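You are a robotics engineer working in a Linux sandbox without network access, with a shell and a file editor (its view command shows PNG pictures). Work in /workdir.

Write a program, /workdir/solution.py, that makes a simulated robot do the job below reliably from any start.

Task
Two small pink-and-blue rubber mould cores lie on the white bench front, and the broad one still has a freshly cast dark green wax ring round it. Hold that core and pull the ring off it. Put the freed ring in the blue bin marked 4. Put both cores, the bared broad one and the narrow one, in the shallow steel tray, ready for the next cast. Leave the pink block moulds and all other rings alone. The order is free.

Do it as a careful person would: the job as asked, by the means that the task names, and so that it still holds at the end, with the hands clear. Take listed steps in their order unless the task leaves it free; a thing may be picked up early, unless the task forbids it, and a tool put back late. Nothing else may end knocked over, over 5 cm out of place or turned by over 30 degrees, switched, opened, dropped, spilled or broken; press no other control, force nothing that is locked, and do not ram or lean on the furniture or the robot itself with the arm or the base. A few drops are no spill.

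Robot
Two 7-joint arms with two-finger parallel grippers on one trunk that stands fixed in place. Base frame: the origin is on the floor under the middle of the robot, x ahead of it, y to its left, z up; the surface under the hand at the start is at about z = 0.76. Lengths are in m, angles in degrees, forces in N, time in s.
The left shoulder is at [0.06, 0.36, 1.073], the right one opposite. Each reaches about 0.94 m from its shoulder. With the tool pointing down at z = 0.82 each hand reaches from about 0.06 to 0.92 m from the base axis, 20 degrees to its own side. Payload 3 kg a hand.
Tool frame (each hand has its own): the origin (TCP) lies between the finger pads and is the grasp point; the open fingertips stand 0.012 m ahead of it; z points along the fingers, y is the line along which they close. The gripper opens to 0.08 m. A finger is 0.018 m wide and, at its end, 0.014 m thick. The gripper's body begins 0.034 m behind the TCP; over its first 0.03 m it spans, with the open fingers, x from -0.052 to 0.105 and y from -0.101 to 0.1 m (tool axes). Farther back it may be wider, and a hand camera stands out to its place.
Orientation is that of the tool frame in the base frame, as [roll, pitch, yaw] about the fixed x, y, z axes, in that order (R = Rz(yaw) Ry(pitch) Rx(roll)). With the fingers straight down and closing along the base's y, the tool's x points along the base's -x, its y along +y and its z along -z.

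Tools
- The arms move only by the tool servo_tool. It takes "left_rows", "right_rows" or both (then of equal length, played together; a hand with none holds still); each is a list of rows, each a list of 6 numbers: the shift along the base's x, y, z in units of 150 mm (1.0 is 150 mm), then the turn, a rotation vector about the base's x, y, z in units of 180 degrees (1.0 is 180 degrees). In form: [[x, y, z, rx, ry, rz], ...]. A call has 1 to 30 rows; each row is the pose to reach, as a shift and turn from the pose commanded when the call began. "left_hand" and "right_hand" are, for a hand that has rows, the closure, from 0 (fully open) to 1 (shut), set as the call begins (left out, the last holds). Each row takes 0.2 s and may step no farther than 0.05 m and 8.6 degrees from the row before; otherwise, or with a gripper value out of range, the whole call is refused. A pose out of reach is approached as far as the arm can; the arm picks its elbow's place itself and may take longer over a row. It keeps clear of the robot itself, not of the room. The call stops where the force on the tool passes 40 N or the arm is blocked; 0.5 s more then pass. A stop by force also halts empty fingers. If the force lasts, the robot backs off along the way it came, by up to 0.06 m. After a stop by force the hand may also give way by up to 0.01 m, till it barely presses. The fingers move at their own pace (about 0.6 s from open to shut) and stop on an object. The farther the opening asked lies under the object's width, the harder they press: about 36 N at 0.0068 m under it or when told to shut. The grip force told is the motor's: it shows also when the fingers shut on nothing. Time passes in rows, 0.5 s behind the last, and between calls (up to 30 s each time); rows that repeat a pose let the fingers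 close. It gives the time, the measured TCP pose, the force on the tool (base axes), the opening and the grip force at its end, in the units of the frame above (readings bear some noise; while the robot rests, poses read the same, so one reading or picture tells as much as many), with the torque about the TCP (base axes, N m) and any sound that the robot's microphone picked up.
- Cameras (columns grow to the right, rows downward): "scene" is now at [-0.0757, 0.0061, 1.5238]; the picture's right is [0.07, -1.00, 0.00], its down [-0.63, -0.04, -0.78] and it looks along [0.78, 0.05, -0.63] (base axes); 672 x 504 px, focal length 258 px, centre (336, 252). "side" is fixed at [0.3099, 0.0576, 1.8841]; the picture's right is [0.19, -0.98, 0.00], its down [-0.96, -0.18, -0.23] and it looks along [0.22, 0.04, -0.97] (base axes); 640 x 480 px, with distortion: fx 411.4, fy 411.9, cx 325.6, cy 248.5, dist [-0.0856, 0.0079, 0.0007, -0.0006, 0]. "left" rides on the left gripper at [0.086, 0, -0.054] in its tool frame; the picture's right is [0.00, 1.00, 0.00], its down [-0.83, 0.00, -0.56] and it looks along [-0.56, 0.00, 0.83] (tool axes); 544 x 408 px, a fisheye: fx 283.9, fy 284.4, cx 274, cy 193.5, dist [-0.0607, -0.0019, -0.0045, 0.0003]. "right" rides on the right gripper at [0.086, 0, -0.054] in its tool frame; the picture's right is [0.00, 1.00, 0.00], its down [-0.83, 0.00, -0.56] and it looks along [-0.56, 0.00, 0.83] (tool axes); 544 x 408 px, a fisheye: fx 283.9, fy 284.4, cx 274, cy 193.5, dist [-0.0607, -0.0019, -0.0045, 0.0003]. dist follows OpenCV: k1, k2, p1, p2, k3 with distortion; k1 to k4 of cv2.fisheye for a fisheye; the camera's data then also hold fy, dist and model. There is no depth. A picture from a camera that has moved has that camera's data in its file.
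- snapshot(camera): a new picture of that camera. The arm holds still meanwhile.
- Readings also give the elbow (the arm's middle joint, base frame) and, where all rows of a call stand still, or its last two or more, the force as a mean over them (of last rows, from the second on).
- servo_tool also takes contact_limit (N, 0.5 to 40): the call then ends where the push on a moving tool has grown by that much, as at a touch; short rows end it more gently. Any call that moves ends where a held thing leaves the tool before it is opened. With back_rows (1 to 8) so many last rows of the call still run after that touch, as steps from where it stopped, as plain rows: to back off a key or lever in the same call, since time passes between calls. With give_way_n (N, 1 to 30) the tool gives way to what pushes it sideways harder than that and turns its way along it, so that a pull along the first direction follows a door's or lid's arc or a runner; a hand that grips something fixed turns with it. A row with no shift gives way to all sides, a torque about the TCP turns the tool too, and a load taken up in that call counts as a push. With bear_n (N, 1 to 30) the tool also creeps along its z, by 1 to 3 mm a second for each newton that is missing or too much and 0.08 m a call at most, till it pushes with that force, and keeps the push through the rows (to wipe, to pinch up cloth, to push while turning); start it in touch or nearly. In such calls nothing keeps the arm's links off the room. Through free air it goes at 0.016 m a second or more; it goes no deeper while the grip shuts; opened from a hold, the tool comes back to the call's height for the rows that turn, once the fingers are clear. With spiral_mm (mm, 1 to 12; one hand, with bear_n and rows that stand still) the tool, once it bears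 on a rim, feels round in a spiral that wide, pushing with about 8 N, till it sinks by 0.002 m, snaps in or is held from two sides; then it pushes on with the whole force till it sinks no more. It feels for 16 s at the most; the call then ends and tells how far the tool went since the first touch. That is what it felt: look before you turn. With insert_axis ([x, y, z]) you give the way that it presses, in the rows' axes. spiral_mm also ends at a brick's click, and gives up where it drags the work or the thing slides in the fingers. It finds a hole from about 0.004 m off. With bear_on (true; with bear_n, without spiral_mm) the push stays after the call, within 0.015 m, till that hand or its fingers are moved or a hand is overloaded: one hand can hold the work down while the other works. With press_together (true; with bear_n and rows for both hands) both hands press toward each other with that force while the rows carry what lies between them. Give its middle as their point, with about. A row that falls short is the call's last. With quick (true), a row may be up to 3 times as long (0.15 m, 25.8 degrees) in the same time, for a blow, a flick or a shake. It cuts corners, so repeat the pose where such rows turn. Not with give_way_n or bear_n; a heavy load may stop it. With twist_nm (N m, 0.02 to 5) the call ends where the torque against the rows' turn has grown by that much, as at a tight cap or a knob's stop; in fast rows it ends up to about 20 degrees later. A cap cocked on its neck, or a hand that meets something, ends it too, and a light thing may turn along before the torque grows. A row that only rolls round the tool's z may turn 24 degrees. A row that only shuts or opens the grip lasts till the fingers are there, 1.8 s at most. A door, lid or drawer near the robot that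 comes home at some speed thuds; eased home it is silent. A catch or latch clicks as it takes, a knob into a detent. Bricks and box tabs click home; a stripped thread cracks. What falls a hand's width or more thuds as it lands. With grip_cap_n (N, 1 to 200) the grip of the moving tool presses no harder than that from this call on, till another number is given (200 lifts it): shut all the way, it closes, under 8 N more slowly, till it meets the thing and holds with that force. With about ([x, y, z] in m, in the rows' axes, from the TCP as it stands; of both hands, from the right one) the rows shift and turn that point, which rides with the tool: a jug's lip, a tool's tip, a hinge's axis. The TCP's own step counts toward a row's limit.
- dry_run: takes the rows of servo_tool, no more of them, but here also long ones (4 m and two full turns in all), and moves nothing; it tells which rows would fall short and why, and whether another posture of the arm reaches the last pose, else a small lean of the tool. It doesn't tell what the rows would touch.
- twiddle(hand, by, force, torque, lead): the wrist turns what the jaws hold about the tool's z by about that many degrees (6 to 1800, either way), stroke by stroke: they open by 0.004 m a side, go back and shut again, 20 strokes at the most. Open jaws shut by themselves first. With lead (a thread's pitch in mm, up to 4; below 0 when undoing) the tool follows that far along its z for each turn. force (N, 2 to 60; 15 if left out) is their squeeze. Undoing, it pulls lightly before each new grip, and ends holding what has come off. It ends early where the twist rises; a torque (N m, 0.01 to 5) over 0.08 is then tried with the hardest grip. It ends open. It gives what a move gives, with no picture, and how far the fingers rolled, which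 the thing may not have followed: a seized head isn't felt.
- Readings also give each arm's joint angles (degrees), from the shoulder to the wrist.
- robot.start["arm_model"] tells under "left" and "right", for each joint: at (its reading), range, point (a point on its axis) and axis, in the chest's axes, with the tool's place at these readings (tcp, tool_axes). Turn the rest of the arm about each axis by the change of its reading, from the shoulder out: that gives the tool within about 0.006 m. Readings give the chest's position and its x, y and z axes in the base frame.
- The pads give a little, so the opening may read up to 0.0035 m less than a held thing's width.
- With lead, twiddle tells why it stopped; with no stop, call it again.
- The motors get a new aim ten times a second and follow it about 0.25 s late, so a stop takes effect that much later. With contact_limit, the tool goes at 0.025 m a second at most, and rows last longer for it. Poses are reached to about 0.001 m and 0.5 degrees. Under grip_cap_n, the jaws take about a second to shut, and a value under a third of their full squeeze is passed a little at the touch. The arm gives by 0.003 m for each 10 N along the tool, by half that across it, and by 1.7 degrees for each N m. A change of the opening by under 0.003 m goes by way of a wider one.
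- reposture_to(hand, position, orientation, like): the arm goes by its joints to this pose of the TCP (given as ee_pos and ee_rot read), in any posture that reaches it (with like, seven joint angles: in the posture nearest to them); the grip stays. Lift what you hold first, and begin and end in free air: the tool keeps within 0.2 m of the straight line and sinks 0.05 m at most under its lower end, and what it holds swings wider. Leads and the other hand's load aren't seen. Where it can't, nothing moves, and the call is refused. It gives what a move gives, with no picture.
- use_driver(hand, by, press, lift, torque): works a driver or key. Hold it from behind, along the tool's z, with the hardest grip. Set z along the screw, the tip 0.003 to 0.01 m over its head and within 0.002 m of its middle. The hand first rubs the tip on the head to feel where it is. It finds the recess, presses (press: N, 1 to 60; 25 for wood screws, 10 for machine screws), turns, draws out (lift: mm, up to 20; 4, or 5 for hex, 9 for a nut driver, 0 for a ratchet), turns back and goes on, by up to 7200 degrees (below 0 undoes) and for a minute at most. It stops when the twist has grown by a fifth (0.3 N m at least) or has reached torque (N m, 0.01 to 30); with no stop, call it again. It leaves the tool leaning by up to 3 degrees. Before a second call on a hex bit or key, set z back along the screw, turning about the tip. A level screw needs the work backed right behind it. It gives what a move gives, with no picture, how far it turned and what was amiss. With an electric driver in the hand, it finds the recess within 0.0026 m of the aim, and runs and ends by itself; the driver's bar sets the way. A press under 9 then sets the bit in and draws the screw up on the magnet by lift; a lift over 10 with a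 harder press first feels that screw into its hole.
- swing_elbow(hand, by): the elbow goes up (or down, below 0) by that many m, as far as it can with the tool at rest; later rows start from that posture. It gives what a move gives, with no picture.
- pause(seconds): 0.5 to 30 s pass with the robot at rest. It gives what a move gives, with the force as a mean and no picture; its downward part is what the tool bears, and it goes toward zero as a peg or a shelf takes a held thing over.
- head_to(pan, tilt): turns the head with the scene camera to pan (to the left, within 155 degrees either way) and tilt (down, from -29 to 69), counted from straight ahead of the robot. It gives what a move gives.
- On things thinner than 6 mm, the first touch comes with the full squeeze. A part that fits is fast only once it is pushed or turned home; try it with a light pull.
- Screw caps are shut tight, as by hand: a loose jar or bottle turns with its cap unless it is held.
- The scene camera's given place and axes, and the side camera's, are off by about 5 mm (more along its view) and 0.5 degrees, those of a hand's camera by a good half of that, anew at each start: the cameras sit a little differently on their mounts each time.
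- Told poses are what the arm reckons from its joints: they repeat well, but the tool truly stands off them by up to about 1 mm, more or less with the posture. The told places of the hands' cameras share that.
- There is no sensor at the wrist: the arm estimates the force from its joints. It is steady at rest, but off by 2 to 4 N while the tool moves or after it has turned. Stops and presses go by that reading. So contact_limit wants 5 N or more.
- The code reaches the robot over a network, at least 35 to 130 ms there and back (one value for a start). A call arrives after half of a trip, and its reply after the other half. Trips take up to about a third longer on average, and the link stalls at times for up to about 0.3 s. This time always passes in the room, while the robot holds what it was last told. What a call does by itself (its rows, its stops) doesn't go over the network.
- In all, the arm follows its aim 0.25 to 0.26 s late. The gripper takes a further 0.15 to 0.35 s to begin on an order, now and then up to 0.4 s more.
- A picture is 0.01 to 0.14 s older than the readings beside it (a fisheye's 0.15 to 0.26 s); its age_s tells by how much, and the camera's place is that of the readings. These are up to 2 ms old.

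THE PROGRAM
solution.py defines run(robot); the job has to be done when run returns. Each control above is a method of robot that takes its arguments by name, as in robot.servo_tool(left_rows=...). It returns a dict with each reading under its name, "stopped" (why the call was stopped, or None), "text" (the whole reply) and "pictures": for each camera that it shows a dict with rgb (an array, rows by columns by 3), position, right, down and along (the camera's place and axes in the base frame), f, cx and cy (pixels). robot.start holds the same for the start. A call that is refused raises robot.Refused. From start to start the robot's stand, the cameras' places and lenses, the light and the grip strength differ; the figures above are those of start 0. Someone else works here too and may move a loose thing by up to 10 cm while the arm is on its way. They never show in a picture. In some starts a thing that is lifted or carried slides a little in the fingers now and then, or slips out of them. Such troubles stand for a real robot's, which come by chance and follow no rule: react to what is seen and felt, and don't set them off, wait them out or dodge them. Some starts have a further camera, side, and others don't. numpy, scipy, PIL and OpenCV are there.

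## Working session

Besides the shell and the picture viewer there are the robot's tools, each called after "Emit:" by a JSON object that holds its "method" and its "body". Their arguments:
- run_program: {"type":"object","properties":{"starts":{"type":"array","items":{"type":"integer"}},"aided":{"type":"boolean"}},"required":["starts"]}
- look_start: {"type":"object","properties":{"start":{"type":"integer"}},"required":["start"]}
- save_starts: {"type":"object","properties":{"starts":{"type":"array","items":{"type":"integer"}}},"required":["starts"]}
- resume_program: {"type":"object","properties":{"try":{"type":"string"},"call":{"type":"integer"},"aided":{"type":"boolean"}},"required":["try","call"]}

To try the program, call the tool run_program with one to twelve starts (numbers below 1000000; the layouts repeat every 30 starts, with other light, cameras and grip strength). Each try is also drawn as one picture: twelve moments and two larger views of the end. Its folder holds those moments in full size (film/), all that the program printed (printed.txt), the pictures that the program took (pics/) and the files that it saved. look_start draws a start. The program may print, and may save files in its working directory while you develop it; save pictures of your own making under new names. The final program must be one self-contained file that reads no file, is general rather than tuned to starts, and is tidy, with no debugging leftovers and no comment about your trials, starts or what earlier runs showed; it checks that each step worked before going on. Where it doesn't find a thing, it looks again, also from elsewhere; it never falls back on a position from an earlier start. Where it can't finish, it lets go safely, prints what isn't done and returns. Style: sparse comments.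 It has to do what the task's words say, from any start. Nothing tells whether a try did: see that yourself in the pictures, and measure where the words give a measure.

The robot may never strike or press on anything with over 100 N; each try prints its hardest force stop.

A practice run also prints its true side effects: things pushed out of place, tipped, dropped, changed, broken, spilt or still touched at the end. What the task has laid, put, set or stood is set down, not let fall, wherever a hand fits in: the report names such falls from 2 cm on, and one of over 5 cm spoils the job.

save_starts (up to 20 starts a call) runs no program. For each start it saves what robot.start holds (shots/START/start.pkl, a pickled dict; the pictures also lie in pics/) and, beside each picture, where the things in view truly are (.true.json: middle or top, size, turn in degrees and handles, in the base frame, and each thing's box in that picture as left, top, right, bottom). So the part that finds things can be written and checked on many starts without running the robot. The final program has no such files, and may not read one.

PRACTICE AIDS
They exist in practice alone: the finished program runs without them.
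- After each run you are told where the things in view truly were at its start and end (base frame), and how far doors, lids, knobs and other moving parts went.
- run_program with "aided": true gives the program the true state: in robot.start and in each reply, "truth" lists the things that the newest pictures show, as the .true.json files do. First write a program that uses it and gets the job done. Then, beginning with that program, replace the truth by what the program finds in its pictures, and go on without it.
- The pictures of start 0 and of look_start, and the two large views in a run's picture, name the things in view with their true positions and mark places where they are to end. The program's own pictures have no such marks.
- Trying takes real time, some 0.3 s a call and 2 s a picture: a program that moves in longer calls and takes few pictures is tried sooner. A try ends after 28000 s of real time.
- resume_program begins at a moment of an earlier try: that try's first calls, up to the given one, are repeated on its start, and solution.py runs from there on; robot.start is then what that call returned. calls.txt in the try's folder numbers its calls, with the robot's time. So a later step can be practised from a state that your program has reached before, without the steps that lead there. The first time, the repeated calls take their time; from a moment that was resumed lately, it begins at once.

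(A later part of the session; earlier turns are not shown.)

Emit:
{"method": "run_program", "body": {"starts": [23,24,25,26,27,28,29,481516,734201,90210], "aided": true}}

```text
start 23: the program ran to its end; ended at 197 s after 145 calls; force stops 0; side effects: none; picture: runs/013_start23/film.png
truly, at the start (base frame, m): broad mould core middle [0.498, -0.042, 0.769], turned 22.0 degrees; freshly cast wax ring middle [0.502, -0.026, 0.772], turned 22.0 degrees; parts bin marked four top [0.88, -0.059, 0.864], turned -100.0 degrees; steel ring tray top [0.49, 0.17, 0.763], turned -90.0 degrees; narrow mould core middle [0.562, -0.124, 0.766], turned -79.0 degrees; emergency stop middle [0.705, -0.487, 1.057], slid to 0.0 (shut 0.0, open 0.007); stop key middle [0.806, -0.375, 0.989], slid to -0.0 (shut 0.0, open 0.002); start key middle [0.826, -0.353, 0.989], slid to -0.0 (shut 0.0, open 0.002); back key middle [0.786, -0.397, 0.989], slid to -0.0 (shut 0.0, open 0.002); fan key middle [0.766, -0.419, 0.989], slid to -0.0 (shut 0.0, open 0.002); heat key middle [0.747, -0.441, 0.989], slid to -0.0 (shut 0.0, open 0.002); temp minus key middle [0.802, -0.371, 0.963], slid to -0.0 (shut 0.0, open 0.002); temp plus key middle [0.821, -0.349, 0.963], slid to -0.0 (shut 0.0, open 0.002); time plus key middle [0.782, -0.393, 0.963], slid to -0.0 (shut 0.0, open 0.002); time minus key middle [0.762, -0.415, 0.963], slid to -0.0 (shut 0.0, open 0.002); zero key middle [0.742, -0.437, 0.963], slid to -0.0 (shut 0.0, open 0.002)
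truly, at the end (base frame, m): broad mould core middle [0.487, 0.204, 0.769], turned -179.0 degrees; freshly cast wax ring middle [0.809, -0.056, 0.868], turned -177.0 degrees; parts bin marked four top [0.881, -0.059, 0.864], turned -100.0 degrees; steel ring tray top [0.49, 0.17, 0.763], turned -90.0 degrees; narrow mould core middle [0.483, 0.146, 0.769], turned -90.0 degrees; sample case lid middle [0.474, 0.605, 0.789], turned to -0.0 degrees (shut 0.0, open 105.0); emergency stop middle [0.705, -0.487, 1.057], slid to 0.0 (shut 0.0, open 0.007); sample case middle [0.475, 0.605, 0.773], turned -90.0 degrees; power switch middle [0.695, -0.478, 0.964], turned to 90.0 degrees (shut 0.0, open 90.0); work card middle [0.545, 0.436, 0.76], its own corners [[0.534, 0.526, 0.76], [0.464, 0.395, 0.761], [0.557, 0.346, 0.76], [0.627, 0.476, 0.76]], 100% lying open; wax ring middle [0.619, 0.525, 0.776], turned -87.0 degrees; ring mould middle [0.608, 0.525, 0.77], turned -87.0 degrees; heat key middle [0.747, -0.441, 0.989], slid to -0.0 (shut 0.0, open 0.002); zero key middle [0.742, -0.437, 0.963], slid to -0.0 (shut 0.0, open 0.002); mould top middle [0.595, 0.583, 0.769], turned -79.0 degrees; talc pouch middle [0.524, -0.246, 0.778]
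truly, parts that move: emergency stop slides from 0 (shut) to 7 (open) mm: 0 at the start, 0 to 0 on the way, 0 at the end; stop key slides from 0 (shut) to 2 (open) mm: -0 at the start, -0 to -0 on the way, -0 at the end; start key slides from 0 (shut) to 2 (open) mm: -0 at the start, -0 to -0 on the way, -0 at the end; back key slides from 0 (shut) to 2 (open) mm: -0 at the start, -0 to -0 on the way, -0 at the end; fan key slides from 0 (shut) to 2 (open) mm: -0 at the start, -0 to -0 on the way, -0 at the end; heat key slides from 0 (shut) to 2 (open) mm: -0 at the start, -0 to -0 on the way, -0 at the end; temp minus key slides from 0 (shut) to 2 (open) mm: -0 at the start, -0 to -0 on the way, -0 at the end; temp plus key slides from 0 (shut) to 2 (open) mm: -0 at the start, -0 to -0 on the way, -0 at the end
Done.

start 24: the program ran to its end; ended at 201 s after 139 calls; force stops 0; side effects: none; picture: runs/013_start24/film.png
truly, at the start (base frame, m): broad mould core middle [0.448, 0.008, 0.769], turned 22.0 degrees; freshly cast wax ring middle [0.452, 0.024, 0.772], turned 22.0 degrees; parts bin marked four top [0.83, -0.008, 0.864], turned -100.0 degrees; steel ring tray top [0.44, 0.22, 0.763], turned -90.0 degrees; narrow mould core middle [0.512, -0.074, 0.766], turned -79.0 degrees; emergency stop middle [0.655, -0.437, 1.057], slid to 0.0 (shut 0.0, open 0.007); fan key middle [0.717, -0.368, 0.989], slid to -0.0 (shut 0.0, open 0.002); back key middle [0.736, -0.347, 0.989], slid to -0.0 (shut 0.0, open 0.002); heat key middle [0.697, -0.39, 0.989], slid to -0.0 (shut 0.0, open 0.002); stop key middle [0.756, -0.325, 0.989], slid to -0.0 (shut 0.0, open 0.002); start key middle [0.776, -0.303, 0.989], slid to -0.0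 (shut 0.0, open 0.002); time minus key middle [0.712, -0.365, 0.963], slid to -0.0 (shut 0.0, open 0.002); time plus key middle [0.732, -0.343, 0.963], slid to -0.0 (shut 0.0, open 0.002); zero key middle [0.693, -0.387, 0.963], slid to -0.0 (shut 0.0, open 0.002); temp minus key middle [0.752, -0.321, 0.963], slid to -0.0 (shut 0.0, open 0.002); temp plus key middle [0.771, -0.299, 0.963], slid to -0.0 (shut 0.0, open 0.002)
truly, at the end (base frame, m): broad mould core middle [0.441, 0.242, 0.769], turned 178.0 degrees; freshly cast wax ring middle [0.76, -0.01, 0.868], turned -171.0 degrees; parts bin marked four top [0.831, -0.008, 0.864], turned -100.0 degrees; steel ring tray top [0.44, 0.22, 0.763], turned -90.0 degrees; narrow mould core middle [0.432, 0.195, 0.769], turned -89.0 degrees; emergency stop middle [0.655, -0.437, 1.057], slid to 0.0 (shut 0.0, open 0.007); power switch middle [0.645, -0.428, 0.964], turned to 90.0 degrees (shut 0.0, open 90.0); sample case lid middle [0.424, 0.655, 0.789], turned to -0.0 degrees (shut 0.0, open 105.0); work card middle [0.495, 0.486, 0.76], its own corners [[0.484, 0.576, 0.76], [0.414, 0.445, 0.761], [0.507, 0.396, 0.76], [0.576, 0.527, 0.76]], 100% lying open; sample case middle [0.425, 0.655, 0.773], turned -90.0 degrees; heat key middle [0.697, -0.39, 0.989], slid to -0.0 (shut 0.0, open 0.002); zero key middle [0.693, -0.387, 0.963], slid to -0.0 (shut 0.0, open 0.002); wax ring middle [0.569, 0.576, 0.776], turned -87.0 degrees; ring mould middle [0.557, 0.575, 0.77], turned -87.0 degrees; fan key middle [0.717, -0.368, 0.989], slid to -0.0 (shut 0.0, open 0.002); time minus key middle [0.712, -0.365, 0.963], slid to -0.0 (shut 0.0, open 0.002)
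truly, parts that move: emergency stop slides from 0 (shut) to 7 (open) mm: 0 at the start, 0 to 0 on the way, 0 at the end; fan key slides from 0 (shut) to 2 (open) mm: -0 at the start, -0 to -0 on the way, -0 at the end; back key slides from 0 (shut) to 2 (open) mm: -0 at the start, -0 to -0 on the way, -0 at the end; heat key slides from 0 (shut) to 2 (open) mm: -0 at the start, -0 to -0 on the way, -0 at the end; stop key slides from 0 (shut) to 2 (open) mm: -0 at the start, -0 to -0 on the way, -0 at the end; start key slides from 0 (shut) to 2 (open) mm: -0 at the start, -0 to -0 on the way, -0 at the end; time minus key slides from 0 (shut) to 2 (open) mm: -0 at the start, -0 to -0 on the way, -0 at the end; time plus key slides from 0 (shut) to 2 (open) mm: -0 at the start, -0 to -0 on the way, -0 at the end
Done.

start 25: the program ran to its end; ended at 196 s after 139 calls; force stops 0; side effects: none; picture: runs/013_start25/film.png
truly, at the start (base frame, m): broad mould core middle [0.448, -0.042, 0.769], turned 22.0 degrees; freshly cast wax ring middle [0.452, -0.026, 0.772], turned 22.0 degrees; parts bin marked four top [0.83, -0.059, 0.864], turned -100.0 degrees; steel ring tray top [0.44, 0.17, 0.763], turned -90.0 degrees; narrow mould core middle [0.512, -0.124, 0.766], turned -79.0 degrees; emergency stop middle [0.655, -0.487, 1.057], slid to 0.0 (shut 0.0, open 0.007); heat key middle [0.697, -0.441, 0.989], slid to -0.0 (shut 0.0, open 0.002); fan key middle [0.716, -0.419, 0.989], slid to -0.0 (shut 0.0, open 0.002); back key middle [0.736, -0.397, 0.989], slid to -0.0 (shut 0.0, open 0.002); power switch middle [0.645, -0.478, 0.964], turned to 90.0 degrees (shut 0.0, open 90.0); stop key middle [0.756, -0.375, 0.989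], slid to -0.0 (shut 0.0, open 0.002); zero key middle [0.692, -0.437, 0.963], slid to -0.0 (shut 0.0, open 0.002); time minus key middle [0.712, -0.415, 0.963], slid to -0.0 (shut 0.0, open 0.002); wax ring middle [0.823, 0.228, 0.896], turned -16.0 degrees; time plus key middle [0.732, -0.393, 0.963], slid to -0.0 (shut 0.0, open 0.002); start key middle [0.776, -0.353, 0.989], slid to -0.0 (shut 0.0, open 0.002)
truly, at the end (base frame, m): broad mould core middle [0.439, 0.19, 0.769], turned 179.0 degrees; freshly cast wax ring middle [0.76, -0.058, 0.868], turned -172.0 degrees; parts bin marked four top [0.83, -0.059, 0.864], turned -100.0 degrees; steel ring tray top [0.44, 0.17, 0.763], turned -90.0 degrees; narrow mould core middle [0.432, 0.143, 0.769], turned -90.0 degrees; emergency stop middle [0.655, -0.487, 1.057], slid to 0.0 (shut 0.0, open 0.007); power switch middle [0.645, -0.478, 0.964], turned to 90.0 degrees (shut 0.0, open 90.0); sample case lid middle [0.424, 0.605, 0.789], turned to -0.0 degrees (shut 0.0, open 105.0); sample case middle [0.425, 0.605, 0.773], turned -90.0 degrees; work card middle [0.495, 0.436, 0.76], its own corners [[0.484, 0.526, 0.76], [0.414, 0.395, 0.761], [0.507, 0.346, 0.76], [0.577, 0.476, 0.76]], 100% lying open; heat key middle [0.697, -0.441, 0.989], slid to -0.0 (shut 0.0, open 0.002); zero key middle [0.692, -0.437, 0.963], slid to -0.0 (shut 0.0, open 0.002); wax ring middle [0.569, 0.525, 0.776], turned -87.0 degrees; ring mould middle [0.558, 0.525, 0.77], turned -87.0 degrees; fan key middle [0.716, -0.419, 0.989], slid to -0.0 (shut 0.0, open 0.002); mould top middle [0.545, 0.583, 0.769], turned -79.0 degrees
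truly, parts that move: emergency stop slides from 0 (shut) to 7 (open) mm: 0 at the start, 0 to 0 on the way, 0 at the end; heat key slides from 0 (shut) to 2 (open) mm: -0 at the start, -0 to -0 on the way, -0 at the end; fan key slides from 0 (shut) to 2 (open) mm: -0 at the start, -0 to -0 on the way, -0 at the end; back key slides from 0 (shut) to 2 (open) mm: -0 at the start, -0 to -0 on the way, -0 at the end; power switch turns from 0 (shut) to 90 (open) degrees: 90 at the start, 90 to 90 on the way, 90 at the end; stop key slides from 0 (shut) to 2 (open) mm: -0 at the start, -0 to -0 on the way, -0 at the end; zero key slides from 0 (shut) to 2 (open) mm: -0 at the start, -0 to -0 on the way, -0 at the end; time minus key slides from 0 (shut) to 2 (open) mm: -0 at the start, -0 to -0 on the way, -0 at the end
Done.

start 26: the program ran to its end; ended at 233 s after 174 calls; force stops 0; side effects: none; picture: runs/013_start26/film.png
truly, at the start (base frame, m): broad mould core middle [0.448, 0.008, 0.769], turned 22.0 degrees; freshly cast wax ring middle [0.452, 0.024, 0.772], turned 22.0 degrees; parts bin marked four top [0.83, -0.008, 0.864], turned -100.0 degrees; steel ring tray top [0.44, 0.22, 0.763], turned -90.0 degrees; narrow mould core middle [0.512, -0.074, 0.766], turned -79.0 degrees; emergency stop middle [0.655, -0.437, 1.057], slid to 0.0 (shut 0.0, open 0.007); heat key middle [0.697, -0.39, 0.989], slid to -0.0 (shut 0.0, open 0.002); fan key middle [0.717, -0.368, 0.989], slid to -0.0 (shut 0.0, open 0.002); back key middle [0.736, -0.347, 0.989], slid to -0.0 (shut 0.0, open 0.002); stop key middle [0.756, -0.325, 0.989], slid to -0.0 (shut 0.0, open 0.002); power switch middle [0.645, -0.428, 0.964], turned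 to 90.0 degrees (shut 0.0, open 90.0); zero key middle [0.693, -0.387, 0.963], slid to -0.0 (shut 0.0, open 0.002); time minus key middle [0.712, -0.365, 0.963], slid to -0.0 (shut 0.0, open 0.002); start key middle [0.776, -0.303, 0.989], slid to -0.0 (shut 0.0, open 0.002); time plus key middle [0.732, -0.343, 0.963], slid to -0.0 (shut 0.0, open 0.002); temp minus key middle [0.752, -0.321, 0.963], slid to -0.0 (shut 0.0, open 0.002)
truly, at the end (base frame, m): broad mould core middle [0.45, 0.243, 0.769], turned 179.0 degrees; freshly cast wax ring middle [0.744, -0.012, 0.888], turned 124.0 degrees; parts bin marked four top [0.83, -0.008, 0.864], turned -100.0 degrees; steel ring tray top [0.44, 0.22, 0.763], turned -90.0 degrees; narrow mould core middle [0.433, 0.196, 0.769], turned -90.0 degrees; emergency stop middle [0.655, -0.437, 1.057], slid to 0.0 (shut 0.0, open 0.007); power switch middle [0.645, -0.428, 0.964], turned to 90.0 degrees (shut 0.0, open 90.0); sample case lid middle [0.424, 0.655, 0.789], turned to -0.0 degrees (shut 0.0, open 105.0); work card middle [0.495, 0.486, 0.76], its own corners [[0.484, 0.576, 0.76], [0.414, 0.445, 0.761], [0.507, 0.396, 0.76], [0.576, 0.527, 0.76]], 100% lying open; sample case middle [0.425, 0.655, 0.773], turned -90.0 degrees; heat key middle [0.697, -0.39, 0.989], slid to -0.0 (shut 0.0, open 0.002); zero key middle [0.693, -0.387, 0.963], slid to -0.0 (shut 0.0, open 0.002); wax ring middle [0.569, 0.576, 0.776], turned -87.0 degrees; ring mould middle [0.557, 0.575, 0.77], turned -87.0 degrees; fan key middle [0.717, -0.368, 0.989], slid to -0.0 (shut 0.0, open 0.002); time minus key middle [0.712, -0.365, 0.963], slid to -0.0 (shut 0.0, open 0.002)
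truly, parts that move: emergency stop slides from 0 (shut) to 7 (open) mm: 0 at the start, 0 to 0 on the way, 0 at the end; heat key slides from 0 (shut) to 2 (open) mm: -0 at the start, -0 to -0 on the way, -0 at the end; fan key slides from 0 (shut) to 2 (open) mm: -0 at the start, -0 to -0 on the way, -0 at the end; back key slides from 0 (shut) to 2 (open) mm: -0 at the start, -0 to -0 on the way, -0 at the end; stop key slides from 0 (shut) to 2 (open) mm: -0 at the start, -0 to -0 on the way, -0 at the end; power switch turns from 0 (shut) to 90 (open) degrees: 90 at the start, 90 to 90 on the way, 90 at the end; zero key slides from 0 (shut) to 2 (open) mm: -0 at the start, -0 to -0 on the way, -0 at the end; time minus key slides from 0 (shut) to 2 (open) mm: -0 at the start, -0 to -0 on the way, -0 at the end
Setback: a core does not show in the tray.
Done.

start 27: the program ran to its end; ended at 201 s after 145 calls; force stops 0; side effects: none; picture: runs/013_start27/film.png
truly, at the start (base frame, m): broad mould core middle [0.448, -0.042, 0.769], turned 22.0 degrees; freshly cast wax ring middle [0.452, -0.026, 0.772], turned 22.0 degrees; parts bin marked four top [0.83, -0.059, 0.864], turned -100.0 degrees; steel ring tray top [0.44, 0.17, 0.763], turned -90.0 degrees; narrow mould core middle [0.512, -0.124, 0.766], turned -79.0 degrees; emergency stop middle [0.655, -0.487, 1.057], slid to 0.0 (shut 0.0, open 0.007); fan key middle [0.716, -0.419, 0.989], slid to -0.0 (shut 0.0, open 0.002); back key middle [0.736, -0.397, 0.989], slid to -0.0 (shut 0.0, open 0.002); heat key middle [0.697, -0.441, 0.989], slid to -0.0 (shut 0.0, open 0.002); stop key middle [0.756, -0.375, 0.989], slid to -0.0 (shut 0.0, open 0.002); start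 key middle [0.776, -0.353, 0.989], slid to -0.0 (shut 0.0, open 0.002); time minus key middle [0.712, -0.415, 0.963], slid to -0.0 (shut 0.0, open 0.002); time plus key middle [0.732, -0.393, 0.963], slid to -0.0 (shut 0.0, open 0.002); zero key middle [0.692, -0.437, 0.963], slid to -0.0 (shut 0.0, open 0.002); temp minus key middle [0.752, -0.371, 0.963], slid to -0.0 (shut 0.0, open 0.002); temp plus key middle [0.771, -0.349, 0.963], slid to -0.0 (shut 0.0, open 0.002)
truly, at the end (base frame, m): broad mould core middle [0.438, 0.203, 0.769], turned 178.0 degrees; freshly cast wax ring middle [0.755, -0.044, 0.868], turned -169.0 degrees; parts bin marked four top [0.83, -0.059, 0.864], turned -100.0 degrees; steel ring tray top [0.44, 0.17, 0.763], turned -90.0 degrees; narrow mould core middle [0.431, 0.148, 0.769], turned -90.0 degrees; emergency stop middle [0.655, -0.487, 1.057], slid to 0.0 (shut 0.0, open 0.007); power switch middle [0.645, -0.478, 0.964], turned to 90.0 degrees (shut 0.0, open 90.0); sample case lid middle [0.424, 0.605, 0.789], turned to -0.0 degrees (shut 0.0, open 105.0); sample case middle [0.425, 0.605, 0.773], turned -90.0 degrees; work card middle [0.495, 0.436, 0.76], its own corners [[0.484, 0.526, 0.76], [0.414, 0.395, 0.761], [0.507, 0.346, 0.76], [0.577, 0.476, 0.76]], 100% lying open; heat key middle [0.697, -0.441, 0.989], slid to -0.0 (shut 0.0, open 0.002); zero key middle [0.692, -0.437, 0.963], slid to -0.0 (shut 0.0, open 0.002); wax ring middle [0.569, 0.525, 0.776], turned -87.0 degrees; ring mould middle [0.558, 0.525, 0.77], turned -87.0 degrees; fan key middle [0.716, -0.419, 0.989], slid to -0.0 (shut 0.0, open 0.002); mould top middle [0.545, 0.583, 0.769], turned -79.0 degrees
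truly, parts that move: emergency stop slides from 0 (shut) to 7 (open) mm: 0 at the start, 0 to 0 on the way, 0 at the end; fan key slides from 0 (shut) to 2 (open) mm: -0 at the start, -0 to -0 on the way, -0 at the end; back key slides from 0 (shut) to 2 (open) mm: -0 at the start, -0 to -0 on the way, -0 at the end; heat key slides from 0 (shut) to 2 (open) mm: -0 at the start, -0 to -0 on the way, -0 at the end; stop key slides from 0 (shut) to 2 (open) mm: -0 at the start, -0 to -0 on the way, -0 at the end; start key slides from 0 (shut) to 2 (open) mm: -0 at the start, -0 to -0 on the way, -0 at the end; time minus key slides from 0 (shut) to 2 (open) mm: -0 at the start, -0 to -0 on the way, -0 at the end; time plus key slides from 0 (shut) to 2 (open) mm: -0 at the start, -0 to -0 on the way, -0 at the end
Done.

start 28: the program ran to its end; ended at 195 s after 145 calls; force stops 0; side effects: none; picture: runs/013_start28/film.png
truly, at the start (base frame, m): broad mould core middle [0.448, -0.042, 0.769], turned 22.0 degrees; freshly cast wax ring middle [0.452, -0.026, 0.772], turned 22.0 degrees; parts bin marked four top [0.83, -0.059, 0.864], turned -100.0 degrees; steel ring tray top [0.44, 0.17, 0.763], turned -90.0 degrees; narrow mould core middle [0.512, -0.124, 0.766], turned -79.0 degrees; emergency stop middle [0.655, -0.487, 1.057], slid to 0.0 (shut 0.0, open 0.007); fan key middle [0.716, -0.419, 0.989], slid to -0.0 (shut 0.0, open 0.002); heat key middle [0.697, -0.441, 0.989], slid to -0.0 (shut 0.0, open 0.002); back key middle [0.736, -0.397, 0.989], slid to -0.0 (shut 0.0, open 0.002); stop key middle [0.756, -0.375, 0.989], slid to -0.0 (shut 0.0, open 0.002); start key middle [0.776, -0.353, 0.989], slid to -0.0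 (shut 0.0, open 0.002); time minus key middle [0.712, -0.415, 0.963], slid to -0.0 (shut 0.0, open 0.002); zero key middle [0.692, -0.437, 0.963], slid to -0.0 (shut 0.0, open 0.002); time plus key middle [0.732, -0.393, 0.963], slid to -0.0 (shut 0.0, open 0.002); power switch middle [0.645, -0.478, 0.964], turned to 90.0 degrees (shut 0.0, open 90.0); temp minus key middle [0.752, -0.371, 0.963], slid to -0.0 (shut 0.0, open 0.002)
truly, at the end (base frame, m): broad mould core middle [0.438, 0.204, 0.769], turned -179.0 degrees; freshly cast wax ring middle [0.758, -0.055, 0.868], turned -177.0 degrees; parts bin marked four top [0.831, -0.059, 0.864], turned -100.0 degrees; steel ring tray top [0.44, 0.17, 0.763], turned -90.0 degrees; narrow mould core middle [0.431, 0.148, 0.769], turned -90.0 degrees; emergency stop middle [0.655, -0.487, 1.057], slid to 0.0 (shut 0.0, open 0.007); power switch middle [0.645, -0.478, 0.964], turned to 90.0 degrees (shut 0.0, open 90.0); sample case lid middle [0.424, 0.605, 0.789], turned to -0.0 degrees (shut 0.0, open 105.0); sample case middle [0.425, 0.605, 0.773], turned -90.0 degrees; work card middle [0.495, 0.436, 0.76], its own corners [[0.484, 0.526, 0.76], [0.414, 0.395, 0.761], [0.507, 0.346, 0.76], [0.577, 0.476, 0.76]], 100% lying open; heat key middle [0.697, -0.441, 0.989], slid to -0.0 (shut 0.0, open 0.002); zero key middle [0.692, -0.437, 0.963], slid to -0.0 (shut 0.0, open 0.002); wax ring middle [0.569, 0.525, 0.776], turned -87.0 degrees; ring mould middle [0.558, 0.525, 0.77], turned -87.0 degrees; fan key middle [0.716, -0.419, 0.989], slid to -0.0 (shut 0.0, open 0.002); mould top middle [0.545, 0.583, 0.769], turned -79.0 degrees
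truly, parts that move: emergency stop slides from 0 (shut) to 7 (open) mm: 0 at the start, 0 to 0 on the way, 0 at the end; fan key slides from 0 (shut) to 2 (open) mm: -0 at the start, -0 to -0 on the way, -0 at the end; heat key slides from 0 (shut) to 2 (open) mm: -0 at the start, -0 to -0 on the way, -0 at the end; back key slides from 0 (shut) to 2 (open) mm: -0 at the start, -0 to -0 on the way, -0 at the end; stop key slides from 0 (shut) to 2 (open) mm: -0 at the start, -0 to -0 on the way, -0 at the end; start key slides from 0 (shut) to 2 (open) mm: -0 at the start, -0 to -0 on the way, -0 at the end; time minus key slides from 0 (shut) to 2 (open) mm: -0 at the start, -0 to -0 on the way, -0 at the end; zero key slides from 0 (shut) to 2 (open) mm: -0 at the start, -0 to -0 on the way, -0 at the end
Done.

start 29: the program ran to its end; ended at 199 s after 145 calls; force stops 0; side effects: none; picture: runs/013_start29/film.png
truly, at the start (base frame, m): broad mould core middle [0.448, -0.042, 0.769], turned 22.0 degrees; freshly cast wax ring middle [0.452, -0.026, 0.772], turned 22.0 degrees; parts bin marked four top [0.83, -0.059, 0.864], turned -100.0 degrees; steel ring tray top [0.44, 0.17, 0.763], turned -90.0 degrees; narrow mould core middle [0.512, -0.124, 0.766], turned -79.0 degrees; emergency stop middle [0.655, -0.487, 1.057], slid to 0.0 (shut 0.0, open 0.007); back key middle [0.736, -0.397, 0.989], slid to -0.0 (shut 0.0, open 0.002); stop key middle [0.756, -0.375, 0.989], slid to -0.0 (shut 0.0, open 0.002); fan key middle [0.716, -0.419, 0.989], slid to -0.0 (shut 0.0, open 0.002); start key middle [0.776, -0.353, 0.989], slid to -0.0 (shut 0.0, open 0.002); heat key middle [0.697, -0.441, 0.989], slid to -0.0 (shut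 0.0, open 0.002); time plus key middle [0.732, -0.393, 0.963], slid to -0.0 (shut 0.0, open 0.002); temp minus key middle [0.752, -0.371, 0.963], slid to -0.0 (shut 0.0, open 0.002); time minus key middle [0.712, -0.415, 0.963], slid to -0.0 (shut 0.0, open 0.002); temp plus key middle [0.771, -0.349, 0.963], slid to -0.0 (shut 0.0, open 0.002); zero key middle [0.692, -0.437, 0.963], slid to -0.0 (shut 0.0, open 0.002)
truly, at the end (base frame, m): broad mould core middle [0.439, 0.193, 0.769], turned -179.0 degrees; freshly cast wax ring middle [0.757, -0.046, 0.868], turned 179.0 degrees; parts bin marked four top [0.83, -0.059, 0.864], turned -100.0 degrees; steel ring tray top [0.44, 0.17, 0.763], turned -90.0 degrees; narrow mould core middle [0.433, 0.142, 0.769], turned -90.0 degrees; emergency stop middle [0.655, -0.487, 1.057], slid to 0.0 (shut 0.0, open 0.007); power switch middle [0.645, -0.478, 0.964], turned to 90.0 degrees (shut 0.0, open 90.0); sample case lid middle [0.424, 0.605, 0.789], turned to -0.0 degrees (shut 0.0, open 105.0); sample case middle [0.425, 0.605, 0.773], turned -90.0 degrees; work card middle [0.495, 0.436, 0.76], its own corners [[0.484, 0.526, 0.76], [0.414, 0.395, 0.761], [0.507, 0.346, 0.76], [0.577, 0.476, 0.76]], 100% lying open; heat key middle [0.697, -0.441, 0.989], slid to -0.0 (shut 0.0, open 0.002); zero key middle [0.692, -0.437, 0.963], slid to -0.0 (shut 0.0, open 0.002); wax ring middle [0.569, 0.525, 0.776], turned -87.0 degrees; ring mould middle [0.558, 0.525, 0.77], turned -87.0 degrees; fan key middle [0.716, -0.419, 0.989], slid to -0.0 (shut 0.0, open 0.002); mould top middle [0.545, 0.583, 0.769], turned -79.0 degrees
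truly, parts that move: emergency stop slides from 0 (shut) to 7 (open) mm: 0 at the start, 0 to 0 on the way, 0 at the end; back key slides from 0 (shut) to 2 (open) mm: -0 at the start, -0 to -0 on the way, -0 at the end; stop key slides from 0 (shut) to 2 (open) mm: -0 at the start, -0 to -0 on the way, -0 at the end; fan key slides from 0 (shut) to 2 (open) mm: -0 at the start, -0 to -0 on the way, -0 at the end; start key slides from 0 (shut) to 2 (open) mm: -0 at the start, -0 to -0 on the way, -0 at the end; heat key slides from 0 (shut) to 2 (open) mm: -0 at the start, -0 to -0 on the way, -0 at the end; time plus key slides from 0 (shut) to 2 (open) mm: -0 at the start, -0 to -0 on the way, -0 at the end; temp minus key slides from 0 (shut) to 2 (open) mm: -0 at the start, -0 to -0 on the way, -0 at the end
Done.

start 481516: the program ran to its end; ended at 191 s after 139 calls; force stops 0; side effects: none; picture: runs/013_start481516/film.png
truly, at the start (base frame, m): broad mould core middle [0.448, -0.092, 0.769], turned 22.0 degrees; freshly cast wax ring middle [0.452, -0.076, 0.772], turned 22.0 degrees; parts bin marked four top [0.83, -0.109, 0.864], turned -100.0 degrees; steel ring tray top [0.44, 0.12, 0.763], turned -90.0 degrees; narrow mould core middle [0.512, -0.174, 0.766], turned -79.0 degrees; emergency stop middle [0.655, -0.537, 1.057], slid to 0.0 (shut 0.0, open 0.007); back key middle [0.736, -0.447, 0.989], slid to -0.0 (shut 0.0, open 0.002); fan key middle [0.716, -0.469, 0.989], slid to -0.0 (shut 0.0, open 0.002); stop key middle [0.756, -0.425, 0.989], slid to -0.0 (shut 0.0, open 0.002); heat key middle [0.697, -0.491, 0.989], slid to -0.0 (shut 0.0, open 0.002); start key middle [0.776, -0.403, 0.989], slid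 to -0.0 (shut 0.0, open 0.002); time plus key middle [0.732, -0.443, 0.963], slid to -0.0 (shut 0.0, open 0.002); time minus key middle [0.712, -0.465, 0.963], slid to -0.0 (shut 0.0, open 0.002); temp minus key middle [0.752, -0.421, 0.963], slid to -0.0 (shut 0.0, open 0.002); zero key middle [0.692, -0.487, 0.963], slid to -0.0 (shut 0.0, open 0.002); temp plus key middle [0.771, -0.399, 0.963], slid to -0.0 (shut 0.0, open 0.002)
truly, at the end (base frame, m): broad mould core middle [0.457, 0.139, 0.769], turned 177.0 degrees; freshly cast wax ring middle [0.744, -0.118, 0.888], turned 133.0 degrees; parts bin marked four top [0.83, -0.109, 0.864], turned -100.0 degrees; steel ring tray top [0.44, 0.12, 0.763], turned -90.0 degrees; narrow mould core middle [0.431, 0.095, 0.769], turned -90.0 degrees; emergency stop middle [0.655, -0.537, 1.057], slid to 0.0 (shut 0.0, open 0.007); sample case lid middle [0.424, 0.555, 0.789], turned to -0.0 degrees (shut 0.0, open 105.0); power switch middle [0.645, -0.528, 0.964], turned to 90.0 degrees (shut 0.0, open 90.0); sample case middle [0.425, 0.555, 0.773], turned -90.0 degrees; heat key middle [0.697, -0.491, 0.989], slid to -0.0 (shut 0.0, open 0.002); zero key middle [0.692, -0.487, 0.963], slid to -0.0 (shut 0.0, open 0.002); work card middle [0.495, 0.386, 0.76], its own corners [[0.484, 0.476, 0.76], [0.414, 0.345, 0.761], [0.507, 0.296, 0.76], [0.577, 0.426, 0.76]], 100% lying open; talc pouch middle [0.474, -0.296, 0.778]; wax ring middle [0.569, 0.475, 0.776], turned -87.0 degrees; ring mould middle [0.558, 0.475, 0.77], turned -87.0 degrees; mould top middle [0.545, 0.533, 0.769], turned -79.0 degrees
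truly, parts that move: emergency stop slides from 0 (shut) to 7 (open) mm: 0 at the start, 0 to 0 on the way, 0 at the end; back key slides from 0 (shut) to 2 (open) mm: -0 at the start, -0 to -0 on the way, -0 at the end; fan key slides from 0 (shut) to 2 (open) mm: -0 at the start, -0 to -0 on the way, -0 at the end; stop key slides from 0 (shut) to 2 (open) mm: -0 at the start, -0 to -0 on the way, -0 at the end; heat key slides from 0 (shut) to 2 (open) mm: -0 at the start, -0 to -0 on the way, -0 at the end; start key slides from 0 (shut) to 2 (open) mm: -0 at the start, -0 to -0 on the way, -0 at the end; time plus key slides from 0 (shut) to 2 (open) mm: -0 at the start, -0 to -0 on the way, -0 at the end; time minus key slides from 0 (shut) to 2 (open) mm: -0 at the start, -0 to -0 on the way, -0 at the end
Done.

start 734201: the program ran to its end; ended at 197 s after 139 calls; force stops 0; side effects: none; picture: runs/013_start734201/film.png
truly, at the start (base frame, m): broad mould core middle [0.448, -0.092, 0.769], turned 22.0 degrees; freshly cast wax ring middle [0.452, -0.076, 0.772], turned 22.0 degrees; parts bin marked four top [0.83, -0.108, 0.864], turned -100.0 degrees; steel ring tray top [0.44, 0.12, 0.763], turned -90.0 degrees; narrow mould core middle [0.512, -0.174, 0.766], turned -79.0 degrees; emergency stop middle [0.655, -0.537, 1.057], slid to 0.0 (shut 0.0, open 0.007); heat key middle [0.697, -0.49, 0.989], slid to -0.0 (shut 0.0, open 0.002); fan key middle [0.717, -0.468, 0.989], slid to -0.0 (shut 0.0, open 0.002); back key middle [0.736, -0.447, 0.989], slid to -0.0 (shut 0.0, open 0.002); stop key middle [0.756, -0.425, 0.989], slid to -0.0 (shut 0.0, open 0.002); zero key middle [0.693, -0.487, 0.963], slid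 to -0.0 (shut 0.0, open 0.002); time minus key middle [0.712, -0.465, 0.963], slid to -0.0 (shut 0.0, open 0.002); start key middle [0.776, -0.403, 0.989], slid to -0.0 (shut 0.0, open 0.002); power switch middle [0.645, -0.528, 0.964], turned to 90.0 degrees (shut 0.0, open 90.0); time plus key middle [0.732, -0.443, 0.963], slid to -0.0 (shut 0.0, open 0.002); temp minus key middle [0.752, -0.421, 0.963], slid to -0.0 (shut 0.0, open 0.002)
truly, at the end (base frame, m): broad mould core middle [0.438, 0.152, 0.769], turned 179.0 degrees; freshly cast wax ring middle [0.76, -0.1, 0.868], turned -175.0 degrees; parts bin marked four top [0.83, -0.108, 0.864], turned -100.0 degrees; steel ring tray top [0.44, 0.12, 0.763], turned -90.0 degrees; narrow mould core middle [0.433, 0.097, 0.769], turned -90.0 degrees; emergency stop middle [0.655, -0.537, 1.057], slid to 0.0 (shut 0.0, open 0.007); sample case lid middle [0.424, 0.555, 0.789], turned to -0.0 degrees (shut 0.0, open 105.0); power switch middle [0.645, -0.528, 0.964], turned to 90.0 degrees (shut 0.0, open 90.0); sample case middle [0.425, 0.555, 0.773], turned -90.0 degrees; heat key middle [0.697, -0.49, 0.989], slid to -0.0 (shut 0.0, open 0.002); zero key middle [0.693, -0.487, 0.963], slid to -0.0 (shut 0.0, open 0.002); work card middle [0.495, 0.386, 0.76], its own corners [[0.484, 0.476, 0.76], [0.414, 0.345, 0.761], [0.507, 0.296, 0.76], [0.576, 0.427, 0.76]], 100% lying open; wax ring middle [0.569, 0.476, 0.776], turned -87.0 degrees; talc pouch middle [0.474, -0.296, 0.778]; ring mould middle [0.557, 0.475, 0.77], turned -87.0 degrees; mould top middle [0.545, 0.533, 0.769], turned -79.0 degrees
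truly, parts that move: emergency stop slides from 0 (shut) to 7 (open) mm: 0 at the start, 0 to 0 on the way, 0 at the end; heat key slides from 0 (shut) to 2 (open) mm: -0 at the start, -0 to -0 on the way, -0 at the end; fan key slides from 0 (shut) to 2 (open) mm: -0 at the start, -0 to -0 on the way, -0 at the end; back key slides from 0 (shut) to 2 (open) mm: -0 at the start, -0 to -0 on the way, -0 at the end; stop key slides from 0 (shut) to 2 (open) mm: -0 at the start, -0 to -0 on the way, -0 at the end; zero key slides from 0 (shut) to 2 (open) mm: -0 at the start, -0 to -0 on the way, -0 at the end; time minus key slides from 0 (shut) to 2 (open) mm: -0 at the start, -0 to -0 on the way, -0 at the end; start key slides from 0 (shut) to 2 (open) mm: -0 at the start, -0 to -0 on the way, -0 at the end
Done.

start 90210: the program ran to its end; ended at 190 s after 140 calls; force stops 0; side effects: none; picture: runs/013_start90210/film.png
truly, at the start (base frame, m): broad mould core middle [0.398, 0.008, 0.769], turned 22.0 degrees; freshly cast wax ring middle [0.402, 0.024, 0.772], turned 22.0 degrees; parts bin marked four top [0.78, -0.008, 0.864], turned -100.0 degrees; steel ring tray top [0.39, 0.22, 0.763], turned -90.0 degrees; narrow mould core middle [0.462, -0.074, 0.766], turned -79.0 degrees; emergency stop middle [0.605, -0.437, 1.057], slid to 0.0 (shut 0.0, open 0.007); stop key middle [0.706, -0.325, 0.989], slid to -0.0 (shut 0.0, open 0.002); back key middle [0.686, -0.347, 0.989], slid to -0.0 (shut 0.0, open 0.002); start key middle [0.726, -0.303, 0.989], slid to -0.0 (shut 0.0, open 0.002); fan key middle [0.667, -0.368, 0.989], slid to -0.0 (shut 0.0, open 0.002); heat key middle [0.647, -0.39, 0.989], slid to -0.0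 (shut 0.0, open 0.002); temp minus key middle [0.702, -0.321, 0.963], slid to -0.0 (shut 0.0, open 0.002); time plus key middle [0.682, -0.343, 0.963], slid to -0.0 (shut 0.0, open 0.002); temp plus key middle [0.721, -0.299, 0.963], slid to -0.0 (shut 0.0, open 0.002); time minus key middle [0.662, -0.365, 0.963], slid to -0.0 (shut 0.0, open 0.002); zero key middle [0.643, -0.387, 0.963], slid to -0.0 (shut 0.0, open 0.002)
truly, at the end (base frame, m): broad mould core middle [0.387, 0.253, 0.769], turned -180.0 degrees; freshly cast wax ring middle [0.699, 0.008, 0.868], turned 177.0 degrees; parts bin marked four top [0.78, -0.008, 0.864], turned -100.0 degrees; steel ring tray top [0.39, 0.22, 0.763], turned -90.0 degrees; narrow mould core middle [0.382, 0.196, 0.769], turned -91.0 degrees; emergency stop middle [0.605, -0.437, 1.057], slid to 0.0 (shut 0.0, open 0.007); power switch middle [0.595, -0.428, 0.964], turned to 90.0 degrees (shut 0.0, open 90.0); heat key middle [0.647, -0.39, 0.989], slid to -0.0 (shut 0.0, open 0.002); zero key middle [0.643, -0.387, 0.963], slid to -0.0 (shut 0.0, open 0.002); work card middle [0.445, 0.486, 0.76], its own corners [[0.434, 0.576, 0.76], [0.364, 0.445, 0.761], [0.457, 0.396, 0.76], [0.526, 0.527, 0.76]], 100% lying open; sample case lid middle [0.374, 0.655, 0.789], turned to -0.0 degrees (shut 0.0, open 105.0); fan key middle [0.667, -0.368, 0.989], slid to -0.0 (shut 0.0, open 0.002); time minus key middle [0.662, -0.365, 0.963], slid to -0.0 (shut 0.0, open 0.002); sample case middle [0.375, 0.655, 0.773], turned -90.0 degrees; wax ring middle [0.519, 0.576, 0.776], turned -87.0 degrees; ring mould middle [0.507, 0.575, 0.77], turned -87.0 degrees
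truly, parts that move: emergency stop slides from 0 (shut) to 7 (open) mm: 0 at the start, 0 to 0 on the way, 0 at the end; stop key slides from 0 (shut) to 2 (open) mm: -0 at the start, -0 to -0 on the way, -0 at the end; back key slides from 0 (shut) to 2 (open) mm: -0 at the start, -0 to -0 on the way, -0 at the end; start key slides from 0 (shut) to 2 (open) mm: -0 at the start, -0 to -0 on the way, -0 at the end; fan key slides from 0 (shut) to 2 (open) mm: -0 at the start, -0 to -0 on the way, -0 at the end; heat key slides from 0 (shut) to 2 (open) mm: -0 at the start, -0 to -0 on the way, -0 at the end; temp minus key slides from 0 (shut) to 2 (open) mm: -0 at the start, -0 to -0 on the way, -0 at the end; time plus key slides from 0 (shut) to 2 (open) mm: -0 at the start, -0 to -0 on the way, -0 at the end
Done.
```

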